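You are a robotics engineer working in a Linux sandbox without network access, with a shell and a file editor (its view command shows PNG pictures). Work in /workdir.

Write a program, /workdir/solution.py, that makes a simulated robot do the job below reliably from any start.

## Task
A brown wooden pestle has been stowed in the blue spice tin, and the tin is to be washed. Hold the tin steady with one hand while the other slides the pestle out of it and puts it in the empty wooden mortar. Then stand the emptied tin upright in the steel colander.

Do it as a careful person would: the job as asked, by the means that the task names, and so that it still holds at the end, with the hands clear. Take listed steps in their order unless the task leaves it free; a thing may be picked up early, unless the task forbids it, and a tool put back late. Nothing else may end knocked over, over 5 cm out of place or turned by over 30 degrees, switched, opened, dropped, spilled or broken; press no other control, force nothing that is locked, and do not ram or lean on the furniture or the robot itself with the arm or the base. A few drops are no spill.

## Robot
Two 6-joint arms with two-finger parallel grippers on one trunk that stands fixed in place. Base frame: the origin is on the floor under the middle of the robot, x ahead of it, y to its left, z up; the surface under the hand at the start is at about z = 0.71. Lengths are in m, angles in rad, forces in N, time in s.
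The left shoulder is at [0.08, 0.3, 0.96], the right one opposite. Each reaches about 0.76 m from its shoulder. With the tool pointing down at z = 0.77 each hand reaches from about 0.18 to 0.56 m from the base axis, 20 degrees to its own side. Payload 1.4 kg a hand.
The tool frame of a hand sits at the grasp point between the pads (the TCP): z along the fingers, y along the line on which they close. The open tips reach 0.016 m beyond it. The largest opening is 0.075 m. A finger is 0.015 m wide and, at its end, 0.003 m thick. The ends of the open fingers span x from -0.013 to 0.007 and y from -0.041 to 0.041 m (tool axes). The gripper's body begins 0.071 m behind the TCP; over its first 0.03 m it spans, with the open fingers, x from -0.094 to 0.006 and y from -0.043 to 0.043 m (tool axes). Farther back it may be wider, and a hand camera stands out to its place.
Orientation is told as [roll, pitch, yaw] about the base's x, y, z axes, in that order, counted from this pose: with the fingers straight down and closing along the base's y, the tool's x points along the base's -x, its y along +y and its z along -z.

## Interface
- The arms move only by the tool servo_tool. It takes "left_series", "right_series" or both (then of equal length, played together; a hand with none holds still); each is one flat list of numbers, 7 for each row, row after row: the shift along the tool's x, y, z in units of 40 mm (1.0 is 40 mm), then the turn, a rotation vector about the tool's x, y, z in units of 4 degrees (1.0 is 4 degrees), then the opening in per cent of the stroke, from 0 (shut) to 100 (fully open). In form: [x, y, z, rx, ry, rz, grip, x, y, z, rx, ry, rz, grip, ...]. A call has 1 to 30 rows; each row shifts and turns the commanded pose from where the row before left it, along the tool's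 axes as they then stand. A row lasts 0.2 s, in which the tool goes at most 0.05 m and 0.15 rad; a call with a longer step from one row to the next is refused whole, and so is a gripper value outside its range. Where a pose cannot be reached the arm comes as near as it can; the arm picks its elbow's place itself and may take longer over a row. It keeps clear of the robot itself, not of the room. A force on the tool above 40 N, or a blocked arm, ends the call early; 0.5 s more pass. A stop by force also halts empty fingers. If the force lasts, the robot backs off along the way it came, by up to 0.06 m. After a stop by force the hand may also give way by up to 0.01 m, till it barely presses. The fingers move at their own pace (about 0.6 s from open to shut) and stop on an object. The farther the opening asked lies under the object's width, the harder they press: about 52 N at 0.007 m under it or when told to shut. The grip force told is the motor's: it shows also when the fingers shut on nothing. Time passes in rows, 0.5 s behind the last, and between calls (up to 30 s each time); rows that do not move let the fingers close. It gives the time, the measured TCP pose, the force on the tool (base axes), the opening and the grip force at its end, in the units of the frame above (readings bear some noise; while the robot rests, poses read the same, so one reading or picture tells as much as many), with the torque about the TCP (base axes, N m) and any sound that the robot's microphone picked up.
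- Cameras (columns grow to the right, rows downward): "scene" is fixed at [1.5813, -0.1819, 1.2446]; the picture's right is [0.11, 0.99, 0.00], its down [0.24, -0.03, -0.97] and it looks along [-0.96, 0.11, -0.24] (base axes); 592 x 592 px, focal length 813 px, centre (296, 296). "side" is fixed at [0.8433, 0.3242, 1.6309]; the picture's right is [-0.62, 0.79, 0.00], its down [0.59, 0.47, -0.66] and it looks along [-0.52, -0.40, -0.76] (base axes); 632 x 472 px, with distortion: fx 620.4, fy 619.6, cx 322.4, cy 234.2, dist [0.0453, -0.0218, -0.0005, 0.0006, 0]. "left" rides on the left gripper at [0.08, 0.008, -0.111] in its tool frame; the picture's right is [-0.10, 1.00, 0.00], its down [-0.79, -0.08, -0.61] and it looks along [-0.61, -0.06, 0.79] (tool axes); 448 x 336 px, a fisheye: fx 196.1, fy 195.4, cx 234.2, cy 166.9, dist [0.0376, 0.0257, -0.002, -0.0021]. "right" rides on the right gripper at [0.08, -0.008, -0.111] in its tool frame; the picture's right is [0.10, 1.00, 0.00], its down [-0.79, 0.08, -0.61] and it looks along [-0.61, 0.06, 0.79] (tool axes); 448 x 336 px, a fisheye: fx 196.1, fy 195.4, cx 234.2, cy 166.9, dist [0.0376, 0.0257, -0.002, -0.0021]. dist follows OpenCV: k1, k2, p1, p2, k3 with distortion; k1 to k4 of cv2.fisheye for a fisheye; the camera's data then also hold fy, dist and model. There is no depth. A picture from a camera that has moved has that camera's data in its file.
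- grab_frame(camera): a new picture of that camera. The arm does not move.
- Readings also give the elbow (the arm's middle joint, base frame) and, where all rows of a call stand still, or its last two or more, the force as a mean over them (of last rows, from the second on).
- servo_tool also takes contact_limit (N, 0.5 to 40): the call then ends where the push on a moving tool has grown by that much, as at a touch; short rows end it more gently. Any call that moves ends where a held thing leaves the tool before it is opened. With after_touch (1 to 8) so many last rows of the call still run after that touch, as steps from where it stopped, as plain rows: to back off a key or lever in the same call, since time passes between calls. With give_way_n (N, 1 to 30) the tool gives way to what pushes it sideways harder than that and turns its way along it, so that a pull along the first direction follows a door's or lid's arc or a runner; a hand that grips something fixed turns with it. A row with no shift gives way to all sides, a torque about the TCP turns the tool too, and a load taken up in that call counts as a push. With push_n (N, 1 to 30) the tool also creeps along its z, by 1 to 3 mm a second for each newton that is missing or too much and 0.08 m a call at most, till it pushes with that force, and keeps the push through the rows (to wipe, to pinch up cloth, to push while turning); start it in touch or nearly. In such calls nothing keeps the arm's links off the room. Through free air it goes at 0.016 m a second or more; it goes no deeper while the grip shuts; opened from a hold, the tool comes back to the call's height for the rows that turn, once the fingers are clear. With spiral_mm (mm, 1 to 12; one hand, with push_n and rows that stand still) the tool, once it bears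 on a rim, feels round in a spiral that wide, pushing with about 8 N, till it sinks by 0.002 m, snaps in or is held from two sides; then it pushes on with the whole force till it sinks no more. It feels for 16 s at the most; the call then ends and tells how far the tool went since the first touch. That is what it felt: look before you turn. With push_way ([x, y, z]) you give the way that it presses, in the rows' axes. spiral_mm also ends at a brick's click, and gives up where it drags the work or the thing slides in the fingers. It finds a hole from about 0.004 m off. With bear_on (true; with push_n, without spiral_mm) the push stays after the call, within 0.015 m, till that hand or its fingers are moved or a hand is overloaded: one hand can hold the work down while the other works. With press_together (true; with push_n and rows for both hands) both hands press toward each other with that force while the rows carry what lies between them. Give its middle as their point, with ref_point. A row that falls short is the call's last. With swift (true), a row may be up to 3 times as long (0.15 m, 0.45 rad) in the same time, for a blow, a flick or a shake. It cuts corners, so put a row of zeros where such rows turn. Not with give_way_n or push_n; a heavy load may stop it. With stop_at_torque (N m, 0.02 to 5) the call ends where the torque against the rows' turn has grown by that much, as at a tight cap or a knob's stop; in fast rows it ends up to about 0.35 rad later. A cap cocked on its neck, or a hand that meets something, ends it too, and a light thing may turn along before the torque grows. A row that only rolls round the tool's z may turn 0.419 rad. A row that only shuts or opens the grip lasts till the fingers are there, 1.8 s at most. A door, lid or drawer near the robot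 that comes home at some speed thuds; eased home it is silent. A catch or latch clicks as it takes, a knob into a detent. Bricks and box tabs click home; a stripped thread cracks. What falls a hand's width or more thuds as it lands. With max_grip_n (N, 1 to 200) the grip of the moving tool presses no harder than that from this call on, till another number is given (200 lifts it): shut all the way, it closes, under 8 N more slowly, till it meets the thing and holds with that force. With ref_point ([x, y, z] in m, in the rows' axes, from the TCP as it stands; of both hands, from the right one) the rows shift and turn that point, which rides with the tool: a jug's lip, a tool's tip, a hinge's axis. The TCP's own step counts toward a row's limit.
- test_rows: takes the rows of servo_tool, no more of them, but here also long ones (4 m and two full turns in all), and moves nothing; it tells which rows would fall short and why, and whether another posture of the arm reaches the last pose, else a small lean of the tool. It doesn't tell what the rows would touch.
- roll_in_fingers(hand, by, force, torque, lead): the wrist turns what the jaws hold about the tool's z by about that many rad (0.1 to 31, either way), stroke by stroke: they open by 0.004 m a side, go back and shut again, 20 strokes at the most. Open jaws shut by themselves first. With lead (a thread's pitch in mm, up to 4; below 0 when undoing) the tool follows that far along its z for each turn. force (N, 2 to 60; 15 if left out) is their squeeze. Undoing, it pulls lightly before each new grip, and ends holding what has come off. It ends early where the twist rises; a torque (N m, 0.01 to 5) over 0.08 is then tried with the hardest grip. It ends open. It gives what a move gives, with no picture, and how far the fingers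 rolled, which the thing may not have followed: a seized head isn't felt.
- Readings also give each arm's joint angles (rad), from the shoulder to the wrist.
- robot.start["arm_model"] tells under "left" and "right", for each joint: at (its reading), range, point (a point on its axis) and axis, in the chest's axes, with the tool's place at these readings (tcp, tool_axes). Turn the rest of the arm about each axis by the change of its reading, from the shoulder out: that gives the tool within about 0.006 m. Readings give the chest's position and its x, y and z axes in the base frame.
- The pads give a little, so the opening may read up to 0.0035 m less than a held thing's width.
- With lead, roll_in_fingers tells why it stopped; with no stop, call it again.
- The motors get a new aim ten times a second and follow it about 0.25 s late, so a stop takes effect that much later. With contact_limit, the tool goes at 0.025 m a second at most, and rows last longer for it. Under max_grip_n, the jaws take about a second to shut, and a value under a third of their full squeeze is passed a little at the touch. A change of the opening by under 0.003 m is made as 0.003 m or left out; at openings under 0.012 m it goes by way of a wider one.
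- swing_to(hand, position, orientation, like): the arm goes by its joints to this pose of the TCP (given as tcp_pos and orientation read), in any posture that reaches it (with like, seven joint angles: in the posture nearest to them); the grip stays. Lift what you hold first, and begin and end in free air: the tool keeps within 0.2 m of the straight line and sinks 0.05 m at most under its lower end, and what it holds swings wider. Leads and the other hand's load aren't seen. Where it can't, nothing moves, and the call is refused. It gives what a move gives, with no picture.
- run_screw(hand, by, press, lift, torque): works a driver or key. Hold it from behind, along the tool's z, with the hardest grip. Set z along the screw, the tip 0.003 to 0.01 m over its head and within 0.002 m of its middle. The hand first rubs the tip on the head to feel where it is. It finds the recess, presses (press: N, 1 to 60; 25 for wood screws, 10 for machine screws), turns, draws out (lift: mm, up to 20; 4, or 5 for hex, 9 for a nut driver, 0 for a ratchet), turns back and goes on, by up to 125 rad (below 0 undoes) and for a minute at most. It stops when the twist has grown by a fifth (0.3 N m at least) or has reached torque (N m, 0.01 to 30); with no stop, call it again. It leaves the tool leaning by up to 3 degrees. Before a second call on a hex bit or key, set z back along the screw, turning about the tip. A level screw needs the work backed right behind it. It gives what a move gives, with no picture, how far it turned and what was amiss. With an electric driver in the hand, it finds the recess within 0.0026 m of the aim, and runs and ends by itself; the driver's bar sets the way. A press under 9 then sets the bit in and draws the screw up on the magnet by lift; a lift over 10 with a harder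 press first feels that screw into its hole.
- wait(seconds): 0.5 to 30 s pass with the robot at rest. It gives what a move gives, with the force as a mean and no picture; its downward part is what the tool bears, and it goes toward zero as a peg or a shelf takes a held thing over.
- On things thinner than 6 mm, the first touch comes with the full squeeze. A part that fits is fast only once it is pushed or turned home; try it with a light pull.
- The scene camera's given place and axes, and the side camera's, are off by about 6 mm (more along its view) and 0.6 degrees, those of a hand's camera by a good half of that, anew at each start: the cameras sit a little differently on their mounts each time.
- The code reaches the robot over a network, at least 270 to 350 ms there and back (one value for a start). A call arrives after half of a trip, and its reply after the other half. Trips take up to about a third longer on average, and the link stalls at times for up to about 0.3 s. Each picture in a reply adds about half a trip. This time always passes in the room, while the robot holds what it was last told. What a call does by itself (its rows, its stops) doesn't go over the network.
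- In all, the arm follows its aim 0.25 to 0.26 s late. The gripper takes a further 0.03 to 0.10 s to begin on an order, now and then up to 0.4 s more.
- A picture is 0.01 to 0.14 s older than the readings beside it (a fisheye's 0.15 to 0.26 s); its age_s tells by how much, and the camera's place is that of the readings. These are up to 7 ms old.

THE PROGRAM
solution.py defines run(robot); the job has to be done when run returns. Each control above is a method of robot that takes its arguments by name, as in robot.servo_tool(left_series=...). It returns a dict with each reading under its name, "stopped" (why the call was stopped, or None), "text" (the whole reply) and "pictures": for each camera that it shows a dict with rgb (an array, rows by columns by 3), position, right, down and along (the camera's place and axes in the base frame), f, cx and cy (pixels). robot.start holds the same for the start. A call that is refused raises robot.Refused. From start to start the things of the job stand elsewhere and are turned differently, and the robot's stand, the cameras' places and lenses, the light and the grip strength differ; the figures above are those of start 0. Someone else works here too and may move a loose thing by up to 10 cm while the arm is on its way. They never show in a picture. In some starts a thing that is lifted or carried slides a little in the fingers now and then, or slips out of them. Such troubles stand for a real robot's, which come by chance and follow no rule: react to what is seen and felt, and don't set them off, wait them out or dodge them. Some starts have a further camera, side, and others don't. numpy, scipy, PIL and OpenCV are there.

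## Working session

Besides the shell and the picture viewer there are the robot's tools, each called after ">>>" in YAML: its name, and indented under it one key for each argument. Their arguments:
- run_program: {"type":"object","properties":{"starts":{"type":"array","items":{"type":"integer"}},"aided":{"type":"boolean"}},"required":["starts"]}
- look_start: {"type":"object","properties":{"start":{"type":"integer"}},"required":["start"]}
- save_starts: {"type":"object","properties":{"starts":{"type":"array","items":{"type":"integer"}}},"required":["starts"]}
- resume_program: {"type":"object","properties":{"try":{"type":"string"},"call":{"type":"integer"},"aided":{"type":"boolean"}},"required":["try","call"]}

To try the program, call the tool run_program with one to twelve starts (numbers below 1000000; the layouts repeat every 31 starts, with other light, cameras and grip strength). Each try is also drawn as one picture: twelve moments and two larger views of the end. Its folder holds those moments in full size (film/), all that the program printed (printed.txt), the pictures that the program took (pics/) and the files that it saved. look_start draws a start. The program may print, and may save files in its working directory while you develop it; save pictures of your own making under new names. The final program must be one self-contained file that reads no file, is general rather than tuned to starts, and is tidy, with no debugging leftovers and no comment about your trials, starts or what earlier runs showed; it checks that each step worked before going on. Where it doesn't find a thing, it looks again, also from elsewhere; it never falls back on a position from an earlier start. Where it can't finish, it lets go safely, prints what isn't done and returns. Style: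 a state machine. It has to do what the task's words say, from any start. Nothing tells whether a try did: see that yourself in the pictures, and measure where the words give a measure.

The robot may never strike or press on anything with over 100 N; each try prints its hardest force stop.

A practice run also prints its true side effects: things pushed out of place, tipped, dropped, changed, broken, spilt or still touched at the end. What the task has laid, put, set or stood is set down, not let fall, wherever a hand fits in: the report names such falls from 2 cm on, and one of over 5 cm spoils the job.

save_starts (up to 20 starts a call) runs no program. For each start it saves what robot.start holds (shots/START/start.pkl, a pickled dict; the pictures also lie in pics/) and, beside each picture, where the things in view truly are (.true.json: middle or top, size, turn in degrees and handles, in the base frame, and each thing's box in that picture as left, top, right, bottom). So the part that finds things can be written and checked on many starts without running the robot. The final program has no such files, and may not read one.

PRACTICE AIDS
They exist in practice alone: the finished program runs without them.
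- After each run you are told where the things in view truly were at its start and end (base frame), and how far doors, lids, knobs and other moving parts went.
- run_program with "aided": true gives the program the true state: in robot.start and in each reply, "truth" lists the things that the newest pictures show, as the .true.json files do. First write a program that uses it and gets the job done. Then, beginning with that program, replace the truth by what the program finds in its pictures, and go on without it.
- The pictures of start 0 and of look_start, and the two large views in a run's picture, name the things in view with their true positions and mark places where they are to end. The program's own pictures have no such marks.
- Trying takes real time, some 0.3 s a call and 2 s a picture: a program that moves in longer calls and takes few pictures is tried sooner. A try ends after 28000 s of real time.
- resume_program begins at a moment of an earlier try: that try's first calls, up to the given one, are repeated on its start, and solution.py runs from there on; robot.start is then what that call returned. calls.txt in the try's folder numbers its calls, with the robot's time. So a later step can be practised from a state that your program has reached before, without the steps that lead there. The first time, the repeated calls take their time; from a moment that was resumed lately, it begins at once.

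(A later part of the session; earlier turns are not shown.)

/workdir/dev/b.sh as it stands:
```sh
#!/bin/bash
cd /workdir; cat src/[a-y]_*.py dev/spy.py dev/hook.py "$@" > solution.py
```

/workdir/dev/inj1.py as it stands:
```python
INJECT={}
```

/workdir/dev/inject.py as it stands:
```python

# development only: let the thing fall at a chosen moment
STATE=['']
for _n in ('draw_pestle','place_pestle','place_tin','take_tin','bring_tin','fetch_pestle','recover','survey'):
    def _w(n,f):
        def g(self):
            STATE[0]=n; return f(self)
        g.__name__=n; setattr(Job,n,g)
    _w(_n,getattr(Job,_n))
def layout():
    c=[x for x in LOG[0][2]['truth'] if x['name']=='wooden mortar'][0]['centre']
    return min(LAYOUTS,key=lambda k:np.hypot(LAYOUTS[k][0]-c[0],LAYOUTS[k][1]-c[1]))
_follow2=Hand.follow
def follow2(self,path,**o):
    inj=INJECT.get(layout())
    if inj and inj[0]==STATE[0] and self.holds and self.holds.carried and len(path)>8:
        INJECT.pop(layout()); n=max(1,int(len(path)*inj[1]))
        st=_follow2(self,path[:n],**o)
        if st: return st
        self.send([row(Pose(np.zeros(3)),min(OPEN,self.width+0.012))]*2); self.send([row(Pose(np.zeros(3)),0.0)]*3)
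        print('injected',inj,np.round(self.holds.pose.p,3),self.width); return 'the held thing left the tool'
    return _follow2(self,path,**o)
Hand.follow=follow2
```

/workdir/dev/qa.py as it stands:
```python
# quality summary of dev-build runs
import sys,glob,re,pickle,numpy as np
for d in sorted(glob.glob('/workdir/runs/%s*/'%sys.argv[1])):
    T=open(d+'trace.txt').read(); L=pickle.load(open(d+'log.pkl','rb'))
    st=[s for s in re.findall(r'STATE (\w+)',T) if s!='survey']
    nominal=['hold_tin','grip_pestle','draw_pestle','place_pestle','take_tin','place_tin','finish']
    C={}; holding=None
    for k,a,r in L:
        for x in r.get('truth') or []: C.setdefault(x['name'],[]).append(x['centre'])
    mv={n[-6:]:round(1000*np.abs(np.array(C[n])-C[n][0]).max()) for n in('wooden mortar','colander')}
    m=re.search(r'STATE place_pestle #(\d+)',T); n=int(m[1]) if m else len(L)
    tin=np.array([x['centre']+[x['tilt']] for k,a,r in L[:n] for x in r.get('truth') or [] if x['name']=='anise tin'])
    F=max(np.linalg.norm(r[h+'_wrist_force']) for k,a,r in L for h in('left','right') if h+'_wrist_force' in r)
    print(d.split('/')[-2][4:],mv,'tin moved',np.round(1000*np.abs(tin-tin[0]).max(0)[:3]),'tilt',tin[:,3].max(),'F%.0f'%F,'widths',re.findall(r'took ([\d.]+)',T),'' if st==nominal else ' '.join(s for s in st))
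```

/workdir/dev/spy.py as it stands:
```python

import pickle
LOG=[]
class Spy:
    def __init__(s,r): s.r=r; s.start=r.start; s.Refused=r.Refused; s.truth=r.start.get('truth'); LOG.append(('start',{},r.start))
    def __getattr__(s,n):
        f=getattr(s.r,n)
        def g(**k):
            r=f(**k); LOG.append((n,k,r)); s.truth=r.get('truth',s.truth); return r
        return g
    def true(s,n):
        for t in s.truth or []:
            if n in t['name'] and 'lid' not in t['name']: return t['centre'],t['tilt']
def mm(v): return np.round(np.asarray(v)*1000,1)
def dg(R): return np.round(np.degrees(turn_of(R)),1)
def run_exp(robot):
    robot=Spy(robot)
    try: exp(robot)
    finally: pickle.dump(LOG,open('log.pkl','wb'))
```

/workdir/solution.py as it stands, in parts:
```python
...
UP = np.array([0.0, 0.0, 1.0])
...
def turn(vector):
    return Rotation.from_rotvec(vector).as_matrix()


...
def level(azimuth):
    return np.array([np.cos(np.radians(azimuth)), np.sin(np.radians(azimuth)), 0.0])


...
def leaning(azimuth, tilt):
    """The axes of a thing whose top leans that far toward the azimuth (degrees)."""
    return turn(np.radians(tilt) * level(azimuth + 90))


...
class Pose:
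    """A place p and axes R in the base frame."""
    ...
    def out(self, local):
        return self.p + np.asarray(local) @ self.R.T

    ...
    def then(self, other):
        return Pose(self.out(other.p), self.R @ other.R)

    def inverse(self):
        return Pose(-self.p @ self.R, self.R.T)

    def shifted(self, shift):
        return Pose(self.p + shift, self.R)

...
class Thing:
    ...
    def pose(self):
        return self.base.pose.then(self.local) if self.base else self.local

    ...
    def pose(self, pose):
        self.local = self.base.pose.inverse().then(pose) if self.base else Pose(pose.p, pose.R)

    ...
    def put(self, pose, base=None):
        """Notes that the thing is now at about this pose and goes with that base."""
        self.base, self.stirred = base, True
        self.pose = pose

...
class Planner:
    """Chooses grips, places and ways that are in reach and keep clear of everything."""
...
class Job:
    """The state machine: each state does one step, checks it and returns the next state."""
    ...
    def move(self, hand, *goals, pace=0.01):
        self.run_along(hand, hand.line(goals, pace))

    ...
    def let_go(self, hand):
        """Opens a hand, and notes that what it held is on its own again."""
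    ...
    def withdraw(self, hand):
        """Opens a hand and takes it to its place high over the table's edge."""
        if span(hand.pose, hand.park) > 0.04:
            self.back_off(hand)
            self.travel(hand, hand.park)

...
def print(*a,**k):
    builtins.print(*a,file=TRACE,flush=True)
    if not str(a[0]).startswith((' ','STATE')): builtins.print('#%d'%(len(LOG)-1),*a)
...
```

```bash
cd /workdir; cat > dev/inj3.py <<'EOF'

# development only: believe a thing to be elsewhere just before the arm sets off
MOVE={12:[('hold_tin','tin',(0.0,0.09)),('place_tin','colander',(0.07,0.07))],
      13:[('hold_tin','tin',(-0.06,-0.05)),('place_pestle','mortar',(0.0,-0.1))],
      15:[('hold_tin','tin',(0.08,0.0)),('place_tin','colander',(0.0,0.1))],
      17:[('place_pestle','mortar',(0.09,-0.03)),('place_tin','colander',(0.09,-0.03))],
      18:[('hold_tin','tin',(-0.03,0.03)),('place_pestle','mortar',(-0.07,0.05))],
      20:[('hold_tin','tin',(-0.09,0.0)),('place_tin','colander',(-0.03,0.03))],
      22:[('place_pestle','mortar',(-0.03,0.02)),('place_tin','colander',(-0.05,0.08))],
      23:[('hold_tin','tin',(0.0,-0.02)),('take_tin','tin',(-0.03,0.03))]}
def _mv(n):
    f=getattr(Job,n)
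    def g(self):
        for m in list(MOVE.get(layout(),[])):
            if m[0]==n:
                MOVE[layout()].remove(m); t=getattr(self,m[1])
                if n=='take_tin': self.withdraw(self.left)
                t.pose=t.pose.shifted(np.r_[m[2],0]); print('injected move',m)
        return f(self)
    g.__name__=n; setattr(Job,n,g)
for _n in ('hold_tin','place_pestle','take_tin','place_tin'): _mv(_n)
EOF
bash dev/b.sh dev/layouts.txt dev/inject.py dev/inj1.py dev/inj3.py; python -m py_compile solution.py && echo ok
```

```text
ok
```

>>> run_program:
  starts: [322,323,325,327,328,330,332,333]
  aided: true

```text
start 322: the program ran to its end; ended at 213 s after 163 calls; force stops 0; side effects: none; picture: runs/022_start322/film.png
truly, at the start (base frame, m): anise tin middle [0.609, 0.0, 0.79], turned -90.0 degrees; wooden pestle middle [0.609, 0.0, 0.826], turned -90.0 degrees; wooden mortar middle [0.657, -0.336, 0.761], turned -45.0 degrees; colander middle [0.544, 0.359, 0.772], turned -91.0 degrees; tin lid middle [0.489, -0.4, 0.72], turned -90.0 degrees; bottle cap middle [0.843, -0.342, 0.902], turned -90.0 degrees
truly, at the end (base frame, m): anise tin middle [0.542, 0.355, 0.812], turned -55.0 degrees; wooden pestle middle [0.638, -0.366, 0.817], turned -155.0 degrees; wooden mortar middle [0.657, -0.336, 0.761], turned -45.0 degrees; colander middle [0.544, 0.359, 0.772], turned -91.0 degrees; tin lid middle [0.489, -0.4, 0.72], turned -90.0 degrees
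#4 injected move ('hold_tin', 'tin', (0.0, 0.09))
#10 hold_tin: the tin is not where it was
#130 injected move ('place_tin', 'colander', (0.07, 0.07))
#135 place_tin: the place for the tin is not where it was
#163 Done: the pestle is in the mortar and the tin stands in the colander.

start 323: the program ran to its end; ended at 298 s after 221 calls; force stops 0; side effects: none; picture: runs/022_start323/film.png
truly, at the start (base frame, m): anise tin middle [0.591, 0.0, 0.79], turned -90.0 degrees; wooden pestle middle [0.591, 0.0, 0.826], turned -90.0 degrees; wooden mortar middle [0.561, -0.197, 0.761], turned 0.0 degrees; colander middle [0.472, 0.251, 0.772], turned -170.0 degrees; tin lid middle [0.471, -0.4, 0.72], turned -90.0 degrees; wind guard middle [0.45, -0.715, 0.809], turned -90.0 degrees; bottle cap middle [0.825, -0.342, 0.902], turned -90.0 degrees; jar lid middle [0.816, -0.242, 0.785], turned -20.0 degrees; clay pot middle [0.445, -0.735, 0.844], turned -115.0 degrees; fish sauce bottle middle [0.825, -0.342, 0.81], turned -90.0 degrees; sugar jar middle [0.815, -0.242, 0.746], turned -20.0 degrees
truly, at the end (base frame, m): anise tin middle [0.475, 0.25, 0.812], turned -73.0 degrees; wooden pestle middle [0.552, -0.23, 0.817], turned -133.0 degrees; wooden mortar middle [0.561, -0.197, 0.761], turned 0.0 degrees; colander middle [0.472, 0.251, 0.772], turned -170.0 degrees; tin lid middle [0.471, -0.4, 0.72], turned -90.0 degrees
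#4 injected move ('hold_tin', 'tin', (-0.06, -0.05))
#10 hold_tin: the tin is not where it was
#69 injected move ('place_pestle', 'mortar', (0.0, -0.1))
#74 place_pestle: the place for the pestle is not where it was
#132 take_tin: the tin slid in the fingers
#165 take_tin: the tin slid in the fingers
#221 Done: the pestle is in the mortar and the tin stands in the colander.

start 325: the program ran to its end; ended at 232 s after 166 calls; force stops 0; side effects: none; picture: runs/022_start325/film.png
truly, at the start (base frame, m): anise tin middle [0.453, 0.05, 0.79], turned -90.0 degrees; wooden pestle middle [0.453, 0.05, 0.826], turned -90.0 degrees; wooden mortar middle [0.528, -0.134, 0.761], turned -178.0 degrees; colander middle [0.395, 0.267, 0.772], turned 90.0 degrees; tin lid middle [0.333, -0.35, 0.72], turned -90.0 degrees; bottle cap middle [0.687, -0.292, 0.902], turned -90.0 degrees; fish sauce bottle middle [0.687, -0.292, 0.81], turned -90.0 degrees; jar lid middle [0.678, -0.192, 0.785], turned -20.0 degrees; sugar jar middle [0.677, -0.192, 0.746], turned -20.0 degrees; jar lid middle [0.682, -0.103, 0.785], turned -80.0 degrees; wind guard middle [0.45, -0.665, 0.809], turned -90.0 degrees; salt jar middle [0.682, -0.102, 0.746], turned -80.0 degrees; clay pot middle [0.445, -0.685, 0.844], turned -115.0 degrees; gas stove middle [0.449, -0.713, 0.76], turned -90.0 degrees
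truly, at the end (base frame, m): anise tin middle [0.389, 0.268, 0.812], turned -31.0 degrees; wooden pestle middle [0.521, -0.168, 0.817], turned -162.0 degrees; wooden mortar middle [0.528, -0.134, 0.761], turned -177.0 degrees; colander middle [0.395, 0.267, 0.772], turned 90.0 degrees; tin lid middle [0.333, -0.35, 0.72], turned -90.0 degrees; bottle cap middle [0.687, -0.292, 0.902], turned -90.0 degrees; clay pot middle [0.445, -0.685, 0.844], turned -115.0 degrees; wind guard middle [0.45, -0.665, 0.809], turned -90.0 degrees
#4 injected move ('hold_tin', 'tin', (0.08, 0.0))
#10 hold_tin: the tin is not where it was
#21 hold_tin: the left hand cannot reach [0.4  0.03 0.87]
#133 injected move ('place_tin', 'colander', (0.0, 0.1))
#138 place_tin: the place for the tin is not where it was
#166 Done: the pestle is in the mortar and the tin stands in the colander.

start 327: the program ran to its end; ended at 189 s after 148 calls; force stops 0; side effects: none; picture: runs/022_start327/film.png
truly, at the start (base frame, m): anise tin middle [0.501, 0.0, 0.79], turned -90.0 degrees; wooden pestle middle [0.501, 0.0, 0.826], turned -90.0 degrees; wooden mortar middle [0.456, -0.205, 0.761], turned -154.0 degrees; colander middle [0.4, 0.26, 0.772], turned 87.0 degrees; tin lid middle [0.381, -0.4, 0.72], turned -90.0 degrees; bottle cap middle [0.735, -0.342, 0.902], turned -90.0 degrees; jar lid middle [0.726, -0.242, 0.785], turned -20.0 degrees; fish sauce bottle middle [0.735, -0.342, 0.81], turned -90.0 degrees; sugar jar middle [0.725, -0.242, 0.746], turned -20.0 degrees; jar lid middle [0.73, -0.153, 0.785], turned -80.0 degrees; salt jar middle [0.73, -0.152, 0.746], turned -80.0 degrees; wind guard middle [0.45, -0.715, 0.809], turned -90.0 degrees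; clay pot middle [0.445, -0.735, 0.844], turned -115.0 degrees
truly, at the end (base frame, m): anise tin middle [0.405, 0.261, 0.812], turned -78.0 degrees; wooden pestle middle [0.449, -0.239, 0.817], turned -140.0 degrees; wooden mortar middle [0.456, -0.205, 0.761], turned -154.0 degrees; colander middle [0.4, 0.26, 0.772], turned 87.0 degrees; tin lid middle [0.381, -0.4, 0.72], turned -90.0 degrees
#55 injected move ('place_pestle', 'mortar', (0.09, -0.03))
#60 place_pestle: the place for the pestle is not where it was
#116 injected move ('place_tin', 'colander', (0.09, -0.03))
#120 place_tin: the place for the tin is not where it was
#148 Done: the pestle is in the mortar and the tin stands in the colander.

start 328: the program ran to its end; ended at 240 s after 175 calls; force stops 0; side effects: none; picture: runs/022_start328/film.png
truly, at the start (base frame, m): anise tin middle [0.59, -0.045, 0.79], turned -90.0 degrees; wooden pestle middle [0.59, -0.045, 0.826], turned -90.0 degrees; wooden mortar middle [0.625, -0.352, 0.761], turned -101.0 degrees; colander middle [0.529, 0.312, 0.772], turned 95.0 degrees; tin lid middle [0.47, -0.445, 0.72], turned -90.0 degrees; jar lid middle [0.815, -0.287, 0.785], turned -20.0 degrees; wind guard middle [0.5, -0.715, 0.809], turned -90.0 degrees; bottle cap middle [0.824, -0.387, 0.902], turned -90.0 degrees; sugar jar middle [0.814, -0.287, 0.746], turned -20.0 degrees; jar lid middle [0.819, -0.198, 0.785], turned -80.0 degrees; clay pot middle [0.495, -0.735, 0.844], turned -115.0 degrees; fish sauce bottle middle [0.824, -0.387, 0.81], turned -90.0 degrees
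truly, at the end (base frame, m): anise tin middle [0.532, 0.312, 0.812], turned -60.0 degrees; wooden pestle middle [0.595, -0.369, 0.817], turned -91.0 degrees; wooden mortar middle [0.625, -0.352, 0.761], turned -101.0 degrees; colander middle [0.529, 0.312, 0.772], turned 95.0 degrees; tin lid middle [0.47, -0.445, 0.72], turned -90.0 degrees
truly, parts that move: cartridge lock slides from 0 (shut) to 42 (open) mm: -0 at the start, -0 to -0 on the way, -0 at the end
#4 injected move ('hold_tin', 'tin', (-0.03, 0.03))
#10 hold_tin: the tin is not where it was
#54 grip_pestle: the right hand was stopped: row 4 (row 4: the arm would meet the other arm; short by 0.008 m and 0.0 rad)
#89 injected move ('place_pestle', 'mortar', (-0.07, 0.05))
#94 place_pestle: the place for the pestle is not where it was
#175 Done: the pestle is in the mortar and the tin stands in the colander.

start 330: the program ran to its end; ended at 217 s after 154 calls; force stops 0; side effects: none; picture: runs/022_start330/film.png
truly, at the start (base frame, m): anise tin middle [0.6, 0.0, 0.79], turned -90.0 degrees; wooden pestle middle [0.6, 0.0, 0.826], turned -90.0 degrees; wooden mortar middle [0.629, -0.225, 0.761], turned -134.0 degrees; colander middle [0.49, 0.333, 0.772], turned -21.0 degrees; tin lid middle [0.48, -0.4, 0.72], turned -90.0 degrees; wind guard middle [0.45, -0.715, 0.809], turned -90.0 degrees; bottle cap middle [0.834, -0.342, 0.902], turned -90.0 degrees; clay pot middle [0.445, -0.735, 0.844], turned -115.0 degrees; jar lid middle [0.825, -0.242, 0.785], turned -20.0 degrees
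truly, at the end (base frame, m): anise tin middle [0.487, 0.335, 0.812], turned -63.0 degrees; wooden pestle middle [0.616, -0.257, 0.818], turned -102.0 degrees; wooden mortar middle [0.629, -0.225, 0.761], turned -134.0 degrees; colander middle [0.49, 0.333, 0.772], turned -21.0 degrees; tin lid middle [0.48, -0.4, 0.72], turned -90.0 degrees
#4 injected move ('hold_tin', 'tin', (-0.09, 0.0))
#10 hold_tin: the tin is not where it was
#121 injected move ('place_tin', 'colander', (-0.03, 0.03))
#126 place_tin: the place for the tin is not where it was
#154 Done: the pestle is in the mortar and the tin stands in the colander.

start 332: the program ran to its end; ended at 211 s after 165 calls; force stops 0; side effects: none; picture: runs/022_start332/film.png
truly, at the start (base frame, m): anise tin middle [0.64, -0.085, 0.79], turned -90.0 degrees; wooden pestle middle [0.64, -0.085, 0.826], turned -90.0 degrees; wooden mortar middle [0.694, -0.398, 0.761], turned -69.0 degrees; colander middle [0.534, 0.235, 0.772], turned 128.0 degrees
truly, at the end (base frame, m): anise tin middle [0.541, 0.239, 0.812], turned -77.0 degrees; wooden pestle middle [0.669, -0.424, 0.819], turned -141.0 degrees; wooden mortar middle [0.694, -0.398, 0.761], turned -69.0 degrees; colander middle [0.534, 0.235, 0.772], turned 128.0 degrees; tin lid middle [0.52, -0.485, 0.72], turned -90.0 degrees
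#44 grip_pestle: the right hand was stopped: row 3 (row 3: the arm would meet the other arm; short by 0.006 m and 0.0 rad)
#79 injected move ('place_pestle', 'mortar', (-0.03, 0.02))
#132 injected move ('place_tin', 'colander', (-0.05, 0.08))
#137 place_tin: the place for the tin is not where it was
#165 Done: the pestle is in the mortar and the tin stands in the colander.

start 333: the program ran to its end; ended at 208 s after 156 calls; force stops 0; side effects: none; picture: runs/022_start333/film.png
truly, at the start (base frame, m): anise tin middle [0.59, -0.018, 0.79], turned -90.0 degrees; wooden pestle middle [0.59, -0.018, 0.826], turned -90.0 degrees; wooden mortar middle [0.511, -0.283, 0.761], turned -176.0 degrees; colander middle [0.55, 0.212, 0.772], turned -90.0 degrees; tin lid middle [0.47, -0.418, 0.72], turned -90.0 degrees; wind guard middle [0.5, -0.665, 0.809], turned -90.0 degrees; clay pot middle [0.495, -0.685, 0.844], turned -115.0 degrees; gas stove middle [0.499, -0.713, 0.76], turned -90.0 degrees; jar lid middle [0.815, -0.26, 0.785], turned -20.0 degrees; bottle cap middle [0.824, -0.36, 0.902], turned -90.0 degrees; sugar jar middle [0.814, -0.26, 0.746], turned -20.0 degrees; fish sauce bottle middle [0.824, -0.36, 0.81], turned -90.0 degrees
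truly, at the end (base frame, m): anise tin middle [0.55, 0.212, 0.812], turned -78.0 degrees; wooden pestle middle [0.499, -0.316, 0.818], turned -131.0 degrees; wooden mortar middle [0.511, -0.283, 0.761], turned -176.0 degrees; colander middle [0.55, 0.212, 0.772], turned -90.0 degrees; tin lid middle [0.47, -0.418, 0.72], turned -90.0 degrees
#4 injected move ('hold_tin', 'tin', (0.0, -0.02))
#97 injected move ('take_tin', 'tin', (-0.03, 0.03))
#102 take_tin: the tin is not where it was
#156 Done: the pestle is in the mortar and the tin stands in the colander.
```

```bash
cd /workdir; for r in 022_start328 022_start332; do echo == $r; sed -n '/STATE hold_tin/,/STATE draw_pestle/p' runs/$r/trace.txt | grep -v "look" | grep -A40 "took" | cut -c1-150;  sed -n '/STATE grip_pestle/,/STATE draw_pestle/p' runs/$r/trace.txt | grep look | sed -E 's/mor [^|]*\| col [^|]*\|//' | sed -n '3p;5p'; done; grep -l "would meet" runs/0*/printed.txt | tr '\n' ' '
```

```text
== 022_start328
 took 0.07 51.0
STATE grip_pestle #48 cpu 33
 take pestle right h 0.204 az 30 pitch 45 cost 1.10
  #50 r n15 at [ 0.561 -0.062  0.984] miss [ 4.  -0.6  4. ] [0.1 0.7 0.2] F [-6.7, -3.2, -1.8] w 0.065 
  #54 r n4 at [ 0.564 -0.061  0.961] miss [-9.2 -1.2 -6.4] [ 0.5 -0.3 -0.2] F [0.7, 2.1, 1.2] w 0.065 row 4 (row 4: the arm would meet the other arm; 
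grip_pestle: the right hand was stopped: row 4 (row 4: the arm would meet the other arm; short by 0.008 m and 0.0 rad)
STATE recover #54 cpu 35
  #56 r n19 at [ 0.303 -0.321  1.048] miss [-1.8 -1.6  2.9] [ 0.  -0.  -0.1] F [3.7, 1.8, 2.0] w 0.0749 
STATE survey #56 cpu 36
STATE grip_pestle #60 cpu 37
 take pestle right h 0.204 az 50 pitch 45 cost 1.18
  #62 r n15 at [ 0.565 -0.072  0.985] miss [6.2 0.7 0.3] [-0.2  0.7  0.7] F [-6.0, -2.1, -2.1] w 0.065 
  #66 r n4 at [ 0.571 -0.07   0.954] miss [-4.2 -2.5 -1.7] [ 0.1 -0.5 -0.3] F [3.9, 1.9, 2.1] w 0.065 
  #70 r n3 at [ 0.577 -0.055  0.931] miss [2.3 2.5 0.8] [-0.3  0.1 -0.1] F [-7.3, -2.0, -0.5] w 0.065 
  #74 r n3 at [ 0.592 -0.042  0.915] miss [-1.  -1.1 -0.2] [ 0.2 -0.2  0.1] F [-13.1, -3.7, -1.5] w 0.065 
 took 0.0409 50.8
STATE draw_pestle #81 cpu 40
  #60 look  tin 0.57 e[-1, 0, 0] t0/0 | pes 0.60 e[-2, 3, 0] t1/0 l[-11, -2, 5][-4.9, -2.6, 0.6] r[9, 1, -7][-0.7, 1.9, 0.8]
  #69 look  tin 0.51 e[-1, 1, 0] t0/0 | pes 0.53 e[-2, 2, 0] t1/0 r[1, 4, -6][-2.4, 0.9, 0.1]
== 022_start332
 took 0.0714 56.3
STATE grip_pestle #38 cpu 12
 take pestle right h 0.204 az 40 pitch 45 cost 1.15
  #40 r n16 at [ 0.614 -0.109  0.981] miss [4.4 0.  7.3] [-0.4  0.8  0.7] F [14.7, 3.4, 3.8] w 0.0651 
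  #44 r n3 at [ 0.612 -0.109  0.96 ] miss [-7.1  0.4 -7.1] [-0.1  0.1 -0.1] F [13.6, 3.1, 3.3] w 0.0651 row 3 (row 3: the arm would meet the other arm
grip_pestle: the right hand was stopped: row 3 (row 3: the arm would meet the other arm; short by 0.006 m and 0.0 rad)
STATE recover #44 cpu 14
  #46 r n21 at [ 0.298 -0.319  1.052] miss [ 0.1  1.3 -2.6] [-0.1 -2.  -0.6] F [0.2, -0.2, -0.4] w 0.0749 
STATE survey #46 cpu 14
STATE grip_pestle #50 cpu 15
 take pestle right h 0.204 az 60 pitch 35 cost 1.39
  #52 r n17 at [ 0.62  -0.122  0.976] miss [ 6.  -2.2  5.1] [-0.4  0.1  0.7] F [10.0, 0.6, 1.8] w 0.0651 
  #56 r n4 at [ 0.618 -0.12   0.948] miss [-3.9  1.2 -1.3] [0.3 0.1 0.2] F [-5.0, 0.2, 1.1] w 0.0651 
  #60 r n3 at [ 0.627 -0.104  0.929] miss [0.4 1.3 1.1] [-0.3 -0.3 -0.2] F [-13.4, -2.5, -1.8] w 0.0651 
  #64 r n3 at [ 0.635 -0.087  0.914] miss [ 1.9  2.5 -1.4] [-0.6  0.2  0.1] F [-1.5, -1.5, -0.3] w 0.0651 
 took 0.041 56.2
STATE draw_pestle #71 cpu 19
  #50 look  tin 0.58 e[-4, -4, 0] t0/0 | pes 0.57 e[-4, -6, 0] t1/0 l[-8, -3, -4][-1.3, -1.4, 0.4] r[6, -4, 0][0.7, -0.2, 1.1]
  #59 look  tin 0.52 e[-3, -5, 0] t0/0 | pes 0.50 e[-4, -6, 0] t1/0 r[-2, 1, 0][-0.8, -0.5, 1.2]
runs/004_start1/printed.txt runs/010_start4/printed.txt runs/010_start7/printed.txt runs/010_start9/printed.txt runs/013_start7/printed.txt runs/015_start22/printed.txt runs/015_start7/printed.txt runs/017_start211/printed.txt runs/022_start328/printed.txt runs/022_start332/printed.txt 
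```

```bash
cd /workdir; cat > dev/inj4.py <<'EOF'

# development only: tip the pestle over in the tin instead of drawing it, then refuse one pull
TIP={26:(120,),29:(200,),30:(60,),9:(-60,)}
FORCE=[]
_dp=Job.draw_pestle
def dp(self):
    tip=TIP.pop(layout(),None)
    if not tip: return _dp(self)
    h,p=self.right,self.pestle; tool=p.pose.inverse().then(h.pose)
    goal=Pose(self.tin.pose.out(-0.012*level(tip[0])+0.012*UP),leaning(tip[0],8)@turn(np.cross(p.pose.axis,UP))@p.pose.R)
    self.move(h,h.pose.shifted(0.01*UP),goal.then(tool),pace=0.004); self.let_go(h); p.put(goal,self.tin); FORCE.append(1); print('injected tip',tip)
    return self.recover
dp.__name__='draw_pestle'; Job.draw_pestle=dp
_pull=Planner.pull
def pull(self):
    if FORCE: FORCE.pop(); return None
    return _pull(self)
Planner.pull=pull
EOF
bash dev/b.sh dev/layouts.txt dev/inject.py dev/inj1.py dev/inj4.py; python -m py_compile solution.py && echo ok
```

```text
ok
```

>>> run_program:
  starts: [336,339,340,350]
  aided: true

```text
start 336: the program ran to its end; ended at 347 s after 263 calls; force stops 0; side effects: none; picture: runs/023_start336/film.png
truly, at the start (base frame, m): anise tin middle [0.59, -0.067, 0.79], turned -90.0 degrees; wooden pestle middle [0.59, -0.067, 0.826], turned -90.0 degrees; wooden mortar middle [0.55, -0.307, 0.761], turned 79.0 degrees; colander middle [0.502, 0.212, 0.772], turned 90.0 degrees
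truly, at the end (base frame, m): anise tin middle [0.506, 0.211, 0.812], turned -77.0 degrees; wooden pestle middle [0.519, -0.291, 0.817], turned -140.0 degrees; wooden mortar middle [0.55, -0.307, 0.761], turned 79.0 degrees; colander middle [0.502, 0.212, 0.772], turned 90.0 degrees; tin lid middle [0.47, -0.467, 0.72], turned -90.0 degrees
#61 injected tip (120,)
#206 place_tin: the tin slipped out of the left hand
#263 Done: the pestle is in the mortar and the tin stands in the colander.

start 339: the program ran to its end; ended at 316 s after 243 calls; force stops 0; side effects: none; picture: runs/023_start339/film.png
truly, at the start (base frame, m): anise tin middle [0.59, -0.073, 0.79], turned -90.0 degrees; wooden pestle middle [0.59, -0.073, 0.826], turned -90.0 degrees; wooden mortar middle [0.62, -0.209, 0.761], turned 173.0 degrees; colander middle [0.49, 0.208, 0.772], turned 102.0 degrees; tin lid middle [0.47, -0.473, 0.72], turned -90.0 degrees; jar lid middle [0.815, -0.315, 0.785], turned -20.0 degrees; wind guard middle [0.5, -0.715, 0.809], turned -90.0 degrees; jar lid middle [0.819, -0.226, 0.785], turned -80.0 degrees; bottle cap middle [0.824, -0.415, 0.902], turned -90.0 degrees; sugar jar middle [0.814, -0.315, 0.746], turned -20.0 degrees; clay pot middle [0.495, -0.735, 0.844], turned -115.0 degrees
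truly, at the end (base frame, m): anise tin middle [0.491, 0.207, 0.812], turned -76.0 degrees; wooden pestle middle [0.608, -0.242, 0.818], turned -103.0 degrees; wooden mortar middle [0.62, -0.209, 0.761], turned 173.0 degrees; colander middle [0.49, 0.208, 0.772], turned 103.0 degrees; tin lid middle [0.47, -0.473, 0.72], turned -90.0 degrees
#44 grip_pestle: the right hand was stopped: row 2 (row 2: the arm would meet the other arm; short by 0.004 m and 0.0 rad)
#73 injected tip (200,)
#243 Done: the pestle is in the mortar and the tin stands in the colander.

start 340: the program ran to its end; ended at 294 s after 231 calls; force stops 0; side effects: none; picture: runs/023_start340/film.png
truly, at the start (base frame, m): anise tin middle [0.59, -0.015, 0.79], turned -90.0 degrees; wooden pestle middle [0.59, -0.015, 0.826], turned -90.0 degrees; wooden mortar middle [0.654, -0.189, 0.761], turned 174.0 degrees; colander middle [0.548, 0.273, 0.772], turned -89.0 degrees; tin lid middle [0.47, -0.415, 0.72], turned -90.0 degrees; wind guard middle [0.5, -0.665, 0.809], turned -90.0 degrees; clay pot middle [0.495, -0.685, 0.844], turned -115.0 degrees; gas stove middle [0.499, -0.713, 0.76], turned -90.0 degrees; jar lid middle [0.815, -0.257, 0.785], turned -20.0 degrees; bottle cap middle [0.824, -0.357, 0.902], turned -90.0 degrees; sugar jar middle [0.814, -0.257, 0.746], turned -20.0 degrees; fish sauce bottle middle [0.824, -0.357, 0.81], turned -90.0 degrees
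truly, at the end (base frame, m): anise tin middle [0.545, 0.273, 0.812], turned -71.0 degrees; wooden pestle middle [0.629, -0.214, 0.818], turned -55.0 degrees; wooden mortar middle [0.654, -0.189, 0.761], turned 174.0 degrees; colander middle [0.548, 0.273, 0.772], turned -89.0 degrees; tin lid middle [0.47, -0.415, 0.72], turned -90.0 degrees
#61 injected tip (60,)
#231 Done: the pestle is in the mortar and the tin stands in the colander.

start 350: the program ran to its end; ended at 717 s after 488 calls; force stops 0; side effects: none; picture: runs/023_start350/film.png
truly, at the start (base frame, m): anise tin middle [0.676, 0.0, 0.79], turned -90.0 degrees; wooden pestle middle [0.676, 0.0, 0.826], turned -90.0 degrees; wooden mortar middle [0.723, -0.307, 0.761], turned 179.0 degrees; colander middle [0.594, 0.256, 0.772], turned -81.0 degrees; tin lid middle [0.556, -0.4, 0.72], turned -90.0 degrees; wind guard middle [0.5, -0.715, 0.809], turned -90.0 degrees; clay pot middle [0.495, -0.735, 0.844], turned -115.0 degrees
truly, at the end (base frame, m): anise tin middle [0.594, 0.255, 0.812], turned -77.0 degrees; wooden pestle middle [0.691, -0.32, 0.817], turned -55.0 degrees; wooden mortar middle [0.723, -0.307, 0.761], turned 179.0 degrees; colander middle [0.594, 0.256, 0.772], turned -81.0 degrees; tin lid middle [0.556, -0.4, 0.72], turned -90.0 degrees
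truly, parts that move: cartridge cover turns from 0 (shut) to 100 (open) degrees: -0 at the start, -0 to -0 on the way, -0 at the end
#57 injected tip (-60,)
#160 bring_tin: the tin slid in the fingers
#333 take_tin: the tin slid in the fingers
#365 place_tin: the tin slipped out of the left hand
#398 place_tin: the tin slipped out of the left hand
#431 place_tin: the tin slipped out of the left hand
#488 Done: the pestle is in the mortar and the tin stands in the colander.
```

```bash
cd /workdir; ls; ls runs | tail -30; wc -l src/*.py; awk 'length>120 {print FILENAME": "FNR}' src/*.py; cat dev/build.sh; python dev/qa.py 023
```

```text
__pycache__
dev
pics
runs
shots
solution.py
src
src_v1
src_v2
src_v3
start0
summ.py
020_start14
020_start19
020_start24
020_start27
020_start3
020_start6
021_start310
021_start311
021_start312
021_start313
021_start314
021_start315
021_start316
021_start317
021_start318
021_start319
021_start320
021_start321
022_start322
022_start323
022_start325
022_start327
022_start328
022_start330
022_start332
022_start333
023_start336
023_start339
023_start340
023_start350
  112 src/a_geom.py
  451 src/b_see.py
   81 src/c_arm.py
  120 src/d_hand.py
  173 src/e_world.py
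  328 src/f_plan.py
  315 src/g_job.py
    4 src/z_run.py
 1584 total
#!/bin/bash
cd /workdir; cat src/[a-y]_*.py "$@" > solution.py
start336 {'mortar': 0, 'lander': 0} tin moved [ 5. 24.  1.] tilt 1.0 F15 widths ['0.07', '0.0409', '0.0403', '0.0713', '0.0406', '0.0709', '0.066'] hold_tin grip_pestle recover grip_pestle make_room straighten_pestle hold_tin grip_pestle draw_pestle place_pestle take_tin place_tin recover take_tin place_tin finish
start339 {'mortar': 0, 'lander': 0} tin moved [2. 1. 1.] tilt 1.0 F12 widths ['0.066', '0.0408', '0.0404', '0.0712', '0.0408', '0.0664'] hold_tin grip_pestle recover grip_pestle recover grip_pestle make_room straighten_pestle hold_tin grip_pestle draw_pestle place_pestle take_tin place_tin finish
start340 {'mortar': 0, 'lander': 0} tin moved [ 7. 17.  0.] tilt 0.0 F13 widths ['0.0711', '0.0406', '0.0403', '0.0683', '0.0409', '0.0665'] hold_tin grip_pestle recover grip_pestle make_room straighten_pestle hold_tin grip_pestle draw_pestle place_pestle take_tin place_tin finish
start350 {'mortar': 0, 'lander': 0} tin moved [135.  48.  38.] tilt 4.0 F15 widths ['0.0667', '0.041', '0.0402', '0.0406', '0.071', '0.0706', '0.071', '0.041', '0.0663', '0.0694', '0.0663', '0.0663', '0.0675'] hold_tin grip_pestle recover grip_pestle make_room straighten_pestle hold_tin make_room straighten_pestle hold_tin make_room bring_tin recover hold_tin make_room bring_tin hold_tin grip_pestle draw_pestle place_pestle take_tin recover take_tin place_tin recover take_tin place_tin recover take_tin place_tin recover take_tin place_tin finish
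```

```bash
cd /workdir; cat src/g_job.py src/z_run.py
```

```text
# ---------------------------------------------------------------- the job

def need(choice, otherwise):
    """The choice, if there is one."""
    if choice is None:
        raise Trouble(otherwise)
    return choice


class Job:
    """The state machine: each state does one step, checks it and returns the next state."""
    SETBACKS = 14  # how many fresh starts and detours it makes before it gives up

    def __init__(self, robot):
        self.robot = robot
        self.left, self.right = self.hands = [Hand(robot, name) for name in HANDS]
        self.scene = Scene(robot, self.hands)
        self.plan = Planner(self.scene)
        self.mortar, self.colander, self.tin, self.pestle = self.scene.things
        self.lookouts = [((0.06, 0.0, 0.02), 0, 60), ((0.02, 0.1, 0.0), -35, 50), ((0.05, -0.12, 0.0), 0, 50)]

    def work(self):
        state, setbacks = self.survey, 0
        while state:
            setbacks += state in (self.recover, self.straighten_pestle, self.bring_tin)
            if setbacks > self.SETBACKS:
                state = self.give_up
            try:
                state = state()
            except (Trouble, self.robot.Refused) as trouble:
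                print(f"{state.__name__}: {trouble}")
                state = self.recover

    @property
    def pestle_done(self):
        pestle, mortar = self.pestle, self.mortar
        inside = mortar.contains(pestle) and mortar.off_axis(pestle.middle) < mortar.radius
        return inside and not pestle.holder and pestle.seen > Scene.FOUND

    @property
    def tin_done(self):
        tin = self.tin
        return self.colander.contains(tin) and tin.pose.tilt < 8 and not tin.holder and tin.seen > Scene.FOUND

    # ---- moves that the states share

    def run_along(self, hand, path):
        stopped = hand.follow(path)
        if hand.holds and not hand.grips(hand.holds):
            raise Trouble(f"the {hand.holds.name} slipped out of the {hand.name} hand")
        if stopped:
            raise Trouble(f"the {hand.name} hand was stopped: {stopped}")

    def travel(self, hand, goal):
        self.run_along(hand, self.plan.route(hand, goal))

    def move(self, hand, *goals, pace=0.01):
        self.run_along(hand, hand.line(goals, pace))

    def take(self, grip):
        """Closes in on a thing by sight and grips it."""
        hand, thing = grip.hand, grip.thing
        planned = grip.pose().p
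        hand.failed.append(grip)
        hand.grip(thing.opening)
        self.travel(hand, grip.pose(grip.STANDOFF, grip.perch))
        steps = [(grip.STANDOFF, rise) for rise in (0.06, 0.0) if rise < grip.perch] + [(0.026, 0.0), (0.0, 0.0)]
        for back, rise in steps:
            self.scene.look(hand)
            if np.linalg.norm(grip.pose().p - planned) > 0.02 or thing.seen < Scene.FOUND:
                raise Trouble(f"the {thing.name} is not where it was")
            self.move(hand, grip.pose(back, rise))
        for _ in range(3):
            self.scene.look(hand)
            if (abs(hand.pose.into(grip.pose().p)) < [0.005, 0.003, 0.004]).all():
                break
            self.move(hand, grip.pose())
        hand.grip(0.0)
        self.scene.stir(thing)
        if not hand.grips(thing):
            raise Trouble(f"the {hand.name} hand missed the {thing.name}")
        hand.failed.pop()
        hand.holds, thing.holder = thing, hand
        self.scene.look(hand)

    def lift(self, thing):
        """Lifts a thing a little. If it slides in the fingers meanwhile, it is put back."""
        hand = thing.holder
        if thing.carried:
            return
        before, gripped_at = thing.pose, thing.pose.into(hand.pose.p)
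        thing.put(before, hand)
        self.move(hand, hand.pose.shifted(LIFT * UP))
        self.scene.look(hand)
        if np.linalg.norm(thing.pose.into(hand.pose.p) - gripped_at) > 0.015 and before.tilt < 10:
            self.touch_down(hand, hand.pose.shifted((before.p[2] - thing.pose.p[2]) * UP))
            thing.put(before)
            raise Trouble(f"the {thing.name} slid in the fingers")

    def touch_down(self, hand, pose):
        """Lowers what a hand carries until it touches, with the hand at about this pose, and lets go."""
        for _ in range(4):
            hand.follow(hand.line([pose.shifted(-0.012 * UP)], 0.004), contact_limit=5)
            if hand.pose.p[2] < pose.p[2] + 0.008:
                break
        self.let_go(hand)

    def set_down(self, place):
        """Carries a thing over its place, lowers it by sight until it touches, and lets go."""
        thing, hand = place.thing, place.thing.holder
        self.travel(hand, place.pose(place.rise))
        for rise in [place.rise] + [rise for rise in (0.06, 0.018) if rise < place.rise]:
            self.scene.look(hand)
            off = place.pose().p - hand.pose.p
            if np.hypot(off[0], off[1]) > 0.035 or (place.vessel and place.vessel.seen < Scene.FOUND):
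                raise Trouble(f"the place for the {thing.name} is not where it was")
            self.move(hand, place.pose(rise))
        self.scene.look(hand)
        self.touch_down(hand, place.pose())
        if place.vessel:
            thing.put(thing.pose, place.vessel)
        else:
            thing.put(Pose([*thing.pose.p[:2], place.foot[2]], place.R))

    def put_aside(self, hand):
        """Sets down what a hand carries at a free place or, failing that, right under it."""
        thing = hand.holds
        try:
            place = self.plan.stood(self.plan.spots(), hand) if thing is self.tin else None
            self.set_down(need(place or self.plan.laid(thing, hand), "there is no free place"))
        except Trouble:
            lowest = placed(thing.balls(), thing.pose)[:, 2].min()
            self.touch_down(hand, hand.pose.shifted((TABLE - lowest) * UP))

    def let_go(self, hand):
        """Opens a hand, and notes that what it held is on its own again."""
        if hand.opening < OPEN:
            hand.grip(OPEN)
        thing, hand.holds = hand.holds, None
        if thing:
            thing.put(thing.pose, None if thing.base is hand else thing.base)
            thing.holder = None

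    def back_off(self, hand):
        """Opens a hand and takes it back from whatever is between its fingers."""
        self.let_go(hand)
        if min(thing.off_axis(hand.pose.p) for thing in (self.tin, self.pestle)) < 0.035:
            self.run_along(hand, self.plan.way_back(hand))

    def withdraw(self, hand):
        """Opens a hand and takes it to its place high over the table's edge."""
        if span(hand.pose, hand.park) > 0.04:
            self.back_off(hand)
            self.travel(hand, hand.park)

    # ---- states

    def survey(self):
        """Finds everything and picks the step that is due."""
        missing = self.scene.survey()
        tin, pestle = self.tin, self.pestle
        if missing:
            print("not found:", ", ".join(missing))
            return self.look_elsewhere if self.lookouts else self.give_up
        if pestle.holder:
            return self.draw_pestle if tin.contains(pestle) else self.place_pestle
        if pestle.base is tin:
            return self.bring_tin if tin.carried else self.grip_pestle if tin.holder is self.left else self.hold_tin
        if not self.pestle_done:
            return self.fetch_pestle
        if not self.tin_done:
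            return self.place_tin if tin.carried else self.take_tin
        return self.finish

    def look_elsewhere(self):
        """Takes the free hands, and so their cameras, to other places high over the table."""
        shift, azimuth, pitch = self.lookouts.pop(0)
        for hand in self.hands:
            if not hand.holds:
                self.move(hand, hand.pose.shifted(max(0.0, 1.0 - hand.pose.p[2]) * UP), pace=0.025)
                lookout = hand.park.p + np.multiply(shift, (1, hand.side, 1))
                self.travel(hand, Pose(lookout, pointing(hand.side * azimuth, pitch)))
        return self.survey

    def hold_tin(self):
        """Grips the tin with the left hand, where that leaves the pestle free for the right."""
        self.withdraw(self.right)
        hold = self.plan.hold()
        if hold is None or hold.cost > 2.0:
            return self.make_room
        self.take(hold)
        return self.grip_pestle

    def grip_pestle(self):
        """Grips the pestle's top with the right hand."""
        pull = self.plan.pull()
        if pull is None:
            return self.make_room
        self.take(pull)
        return self.draw_pestle

    def make_room(self):
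        """The two hands do not fit side by side: either the pestle leans the wrong way or the tin stands awkwardly."""
        self.withdraw(self.left)
        top = self.tin.pose.into(self.pestle.pose.out(self.pestle.height * UP))
        return self.straighten_pestle if np.hypot(top[0], top[1]) > 0.012 else self.bring_tin

    def straighten_pestle(self):
        """Stands the pestle upright in the middle of the tin."""
        hand, pestle = self.right, self.pestle
        self.take(need(cheapest(self.plan.pulls()), "the right hand cannot get at the pestle"))
        upright = Pose(self.tin.pose.out(self.tin.floor * UP), turn(np.cross(pestle.pose.axis, UP)) @ pestle.pose.R)
        self.move(hand, upright.then(pestle.pose.inverse().then(hand.pose)), pace=0.004)
        pestle.put(upright, self.tin)
        self.withdraw(hand)
        return self.survey

    def draw_pestle(self):
        """Slides the pestle up and out while the left hand holds the tin."""
        pestle, hand = self.pestle, self.right
        pestle.put(pestle.pose, hand)
        for _ in range(3):
            way = need(self.plan.draw(pestle.local.inverse(), hand.angles, 0.3), "the pestle cannot be drawn out")
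            self.move(hand, *[pose for pose in way[:-1] if pose.p[2] > hand.pose.p[2]], way[-1], pace=0.012)
            self.scene.look(hand)
            if self.tin.pose.into(pestle.pose.p)[2] > self.tin.height + 0.022:
                return self.place_pestle
        raise Trouble("the pestle did not come clear of the tin")

    def fetch_pestle(self):
        """Picks the pestle up from where it has fallen."""
        pestle = self.pestle
        self.withdraw(self.left)
        pick = self.plan.pick_pestle()
        if pick is None and pestle.pose.tilt > 70:
            pestle.pose = pestle.pose.then(Pose(pestle.height * UP, leaning(0, 180)))
            pick = self.plan.pick_pestle()
        self.take(need(pick, "the right hand cannot get at the pestle"))
        self.lift(pestle)
        return self.place_pestle

    def place_pestle(self):
        """Leans the pestle in the mortar."""
        self.set_down(need(self.plan.in_mortar(), "the right hand cannot reach into the mortar"))
        hand = self.right
        self.move(hand, hand.pose.shifted(0.03 * (UP - hand.pose.axis)))
        self.withdraw(hand)
        self.pestle.put(self.mortar.seat(heading(self.pestle.pose.axis)), self.mortar)
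        return self.survey

    def take_tin(self):
        """Grips the tin anew, from above, so that the hand will fit into the colander with it."""
        carry = self.plan.carry()
        if carry is None:
            return self.bring_tin
        self.back_off(self.left)
        self.take(carry)
        self.lift(self.tin)
        return self.place_tin

    def place_tin(self):
        """Stands the tin in the middle of the colander."""
        place = self.plan.in_colander() if self.tin.holder is self.left else None
        if place is None:
            return self.bring_tin
        self.set_down(place)
        self.withdraw(self.left)
        return self.survey

    def bring_tin(self):
        """Stands the tin where the hands can get at it better."""
        if not self.tin.holder:
            for hand in self.hands:
                self.withdraw(hand)
            self.take(need(self.plan.pick_tin(), "no hand can get at the tin"))
        hand = self.tin.holder
        self.lift(self.tin)
        place = self.plan.handy_place()
        if place is None and self.tin.pose.tilt > 20:
            place = self.plan.laid(self.tin, hand)
        self.set_down(need(place, "there is no better place for the tin"))
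        self.withdraw(hand)
        return self.survey

    def recover(self):
        """Takes back the hands that hold nothing, so as to look afresh."""
        for hand in self.hands:
            if not (hand.holds and hand.grips(hand.holds)):
                self.let_go(hand)
                self.withdraw(hand)
        return self.survey

    def give_up(self):
        """Sets down what is carried, lets go and tells what is not done."""
        for hand in self.hands[::-1]:
            try:
                if hand.holds and hand.holds.carried and hand.grips(hand.holds):
                    self.put_aside(hand)
                self.withdraw(hand)
            except (Trouble, self.robot.Refused) as trouble:
                print(f"the {hand.name} hand stays where it is: {trouble}")
        if not self.pestle_done:
            print("Not done: the pestle is not in the mortar.")
        if not self.tin_done:
            print("Not done: the tin does not stand in the colander.")
        return None

    def finish(self):
        """Takes the hands clear."""
        for hand in self.hands:
            self.withdraw(hand)
        print("Done: the pestle is in the mortar and the tin stands in the colander.")
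        return None


def run(robot):
    Job(robot).work()
```

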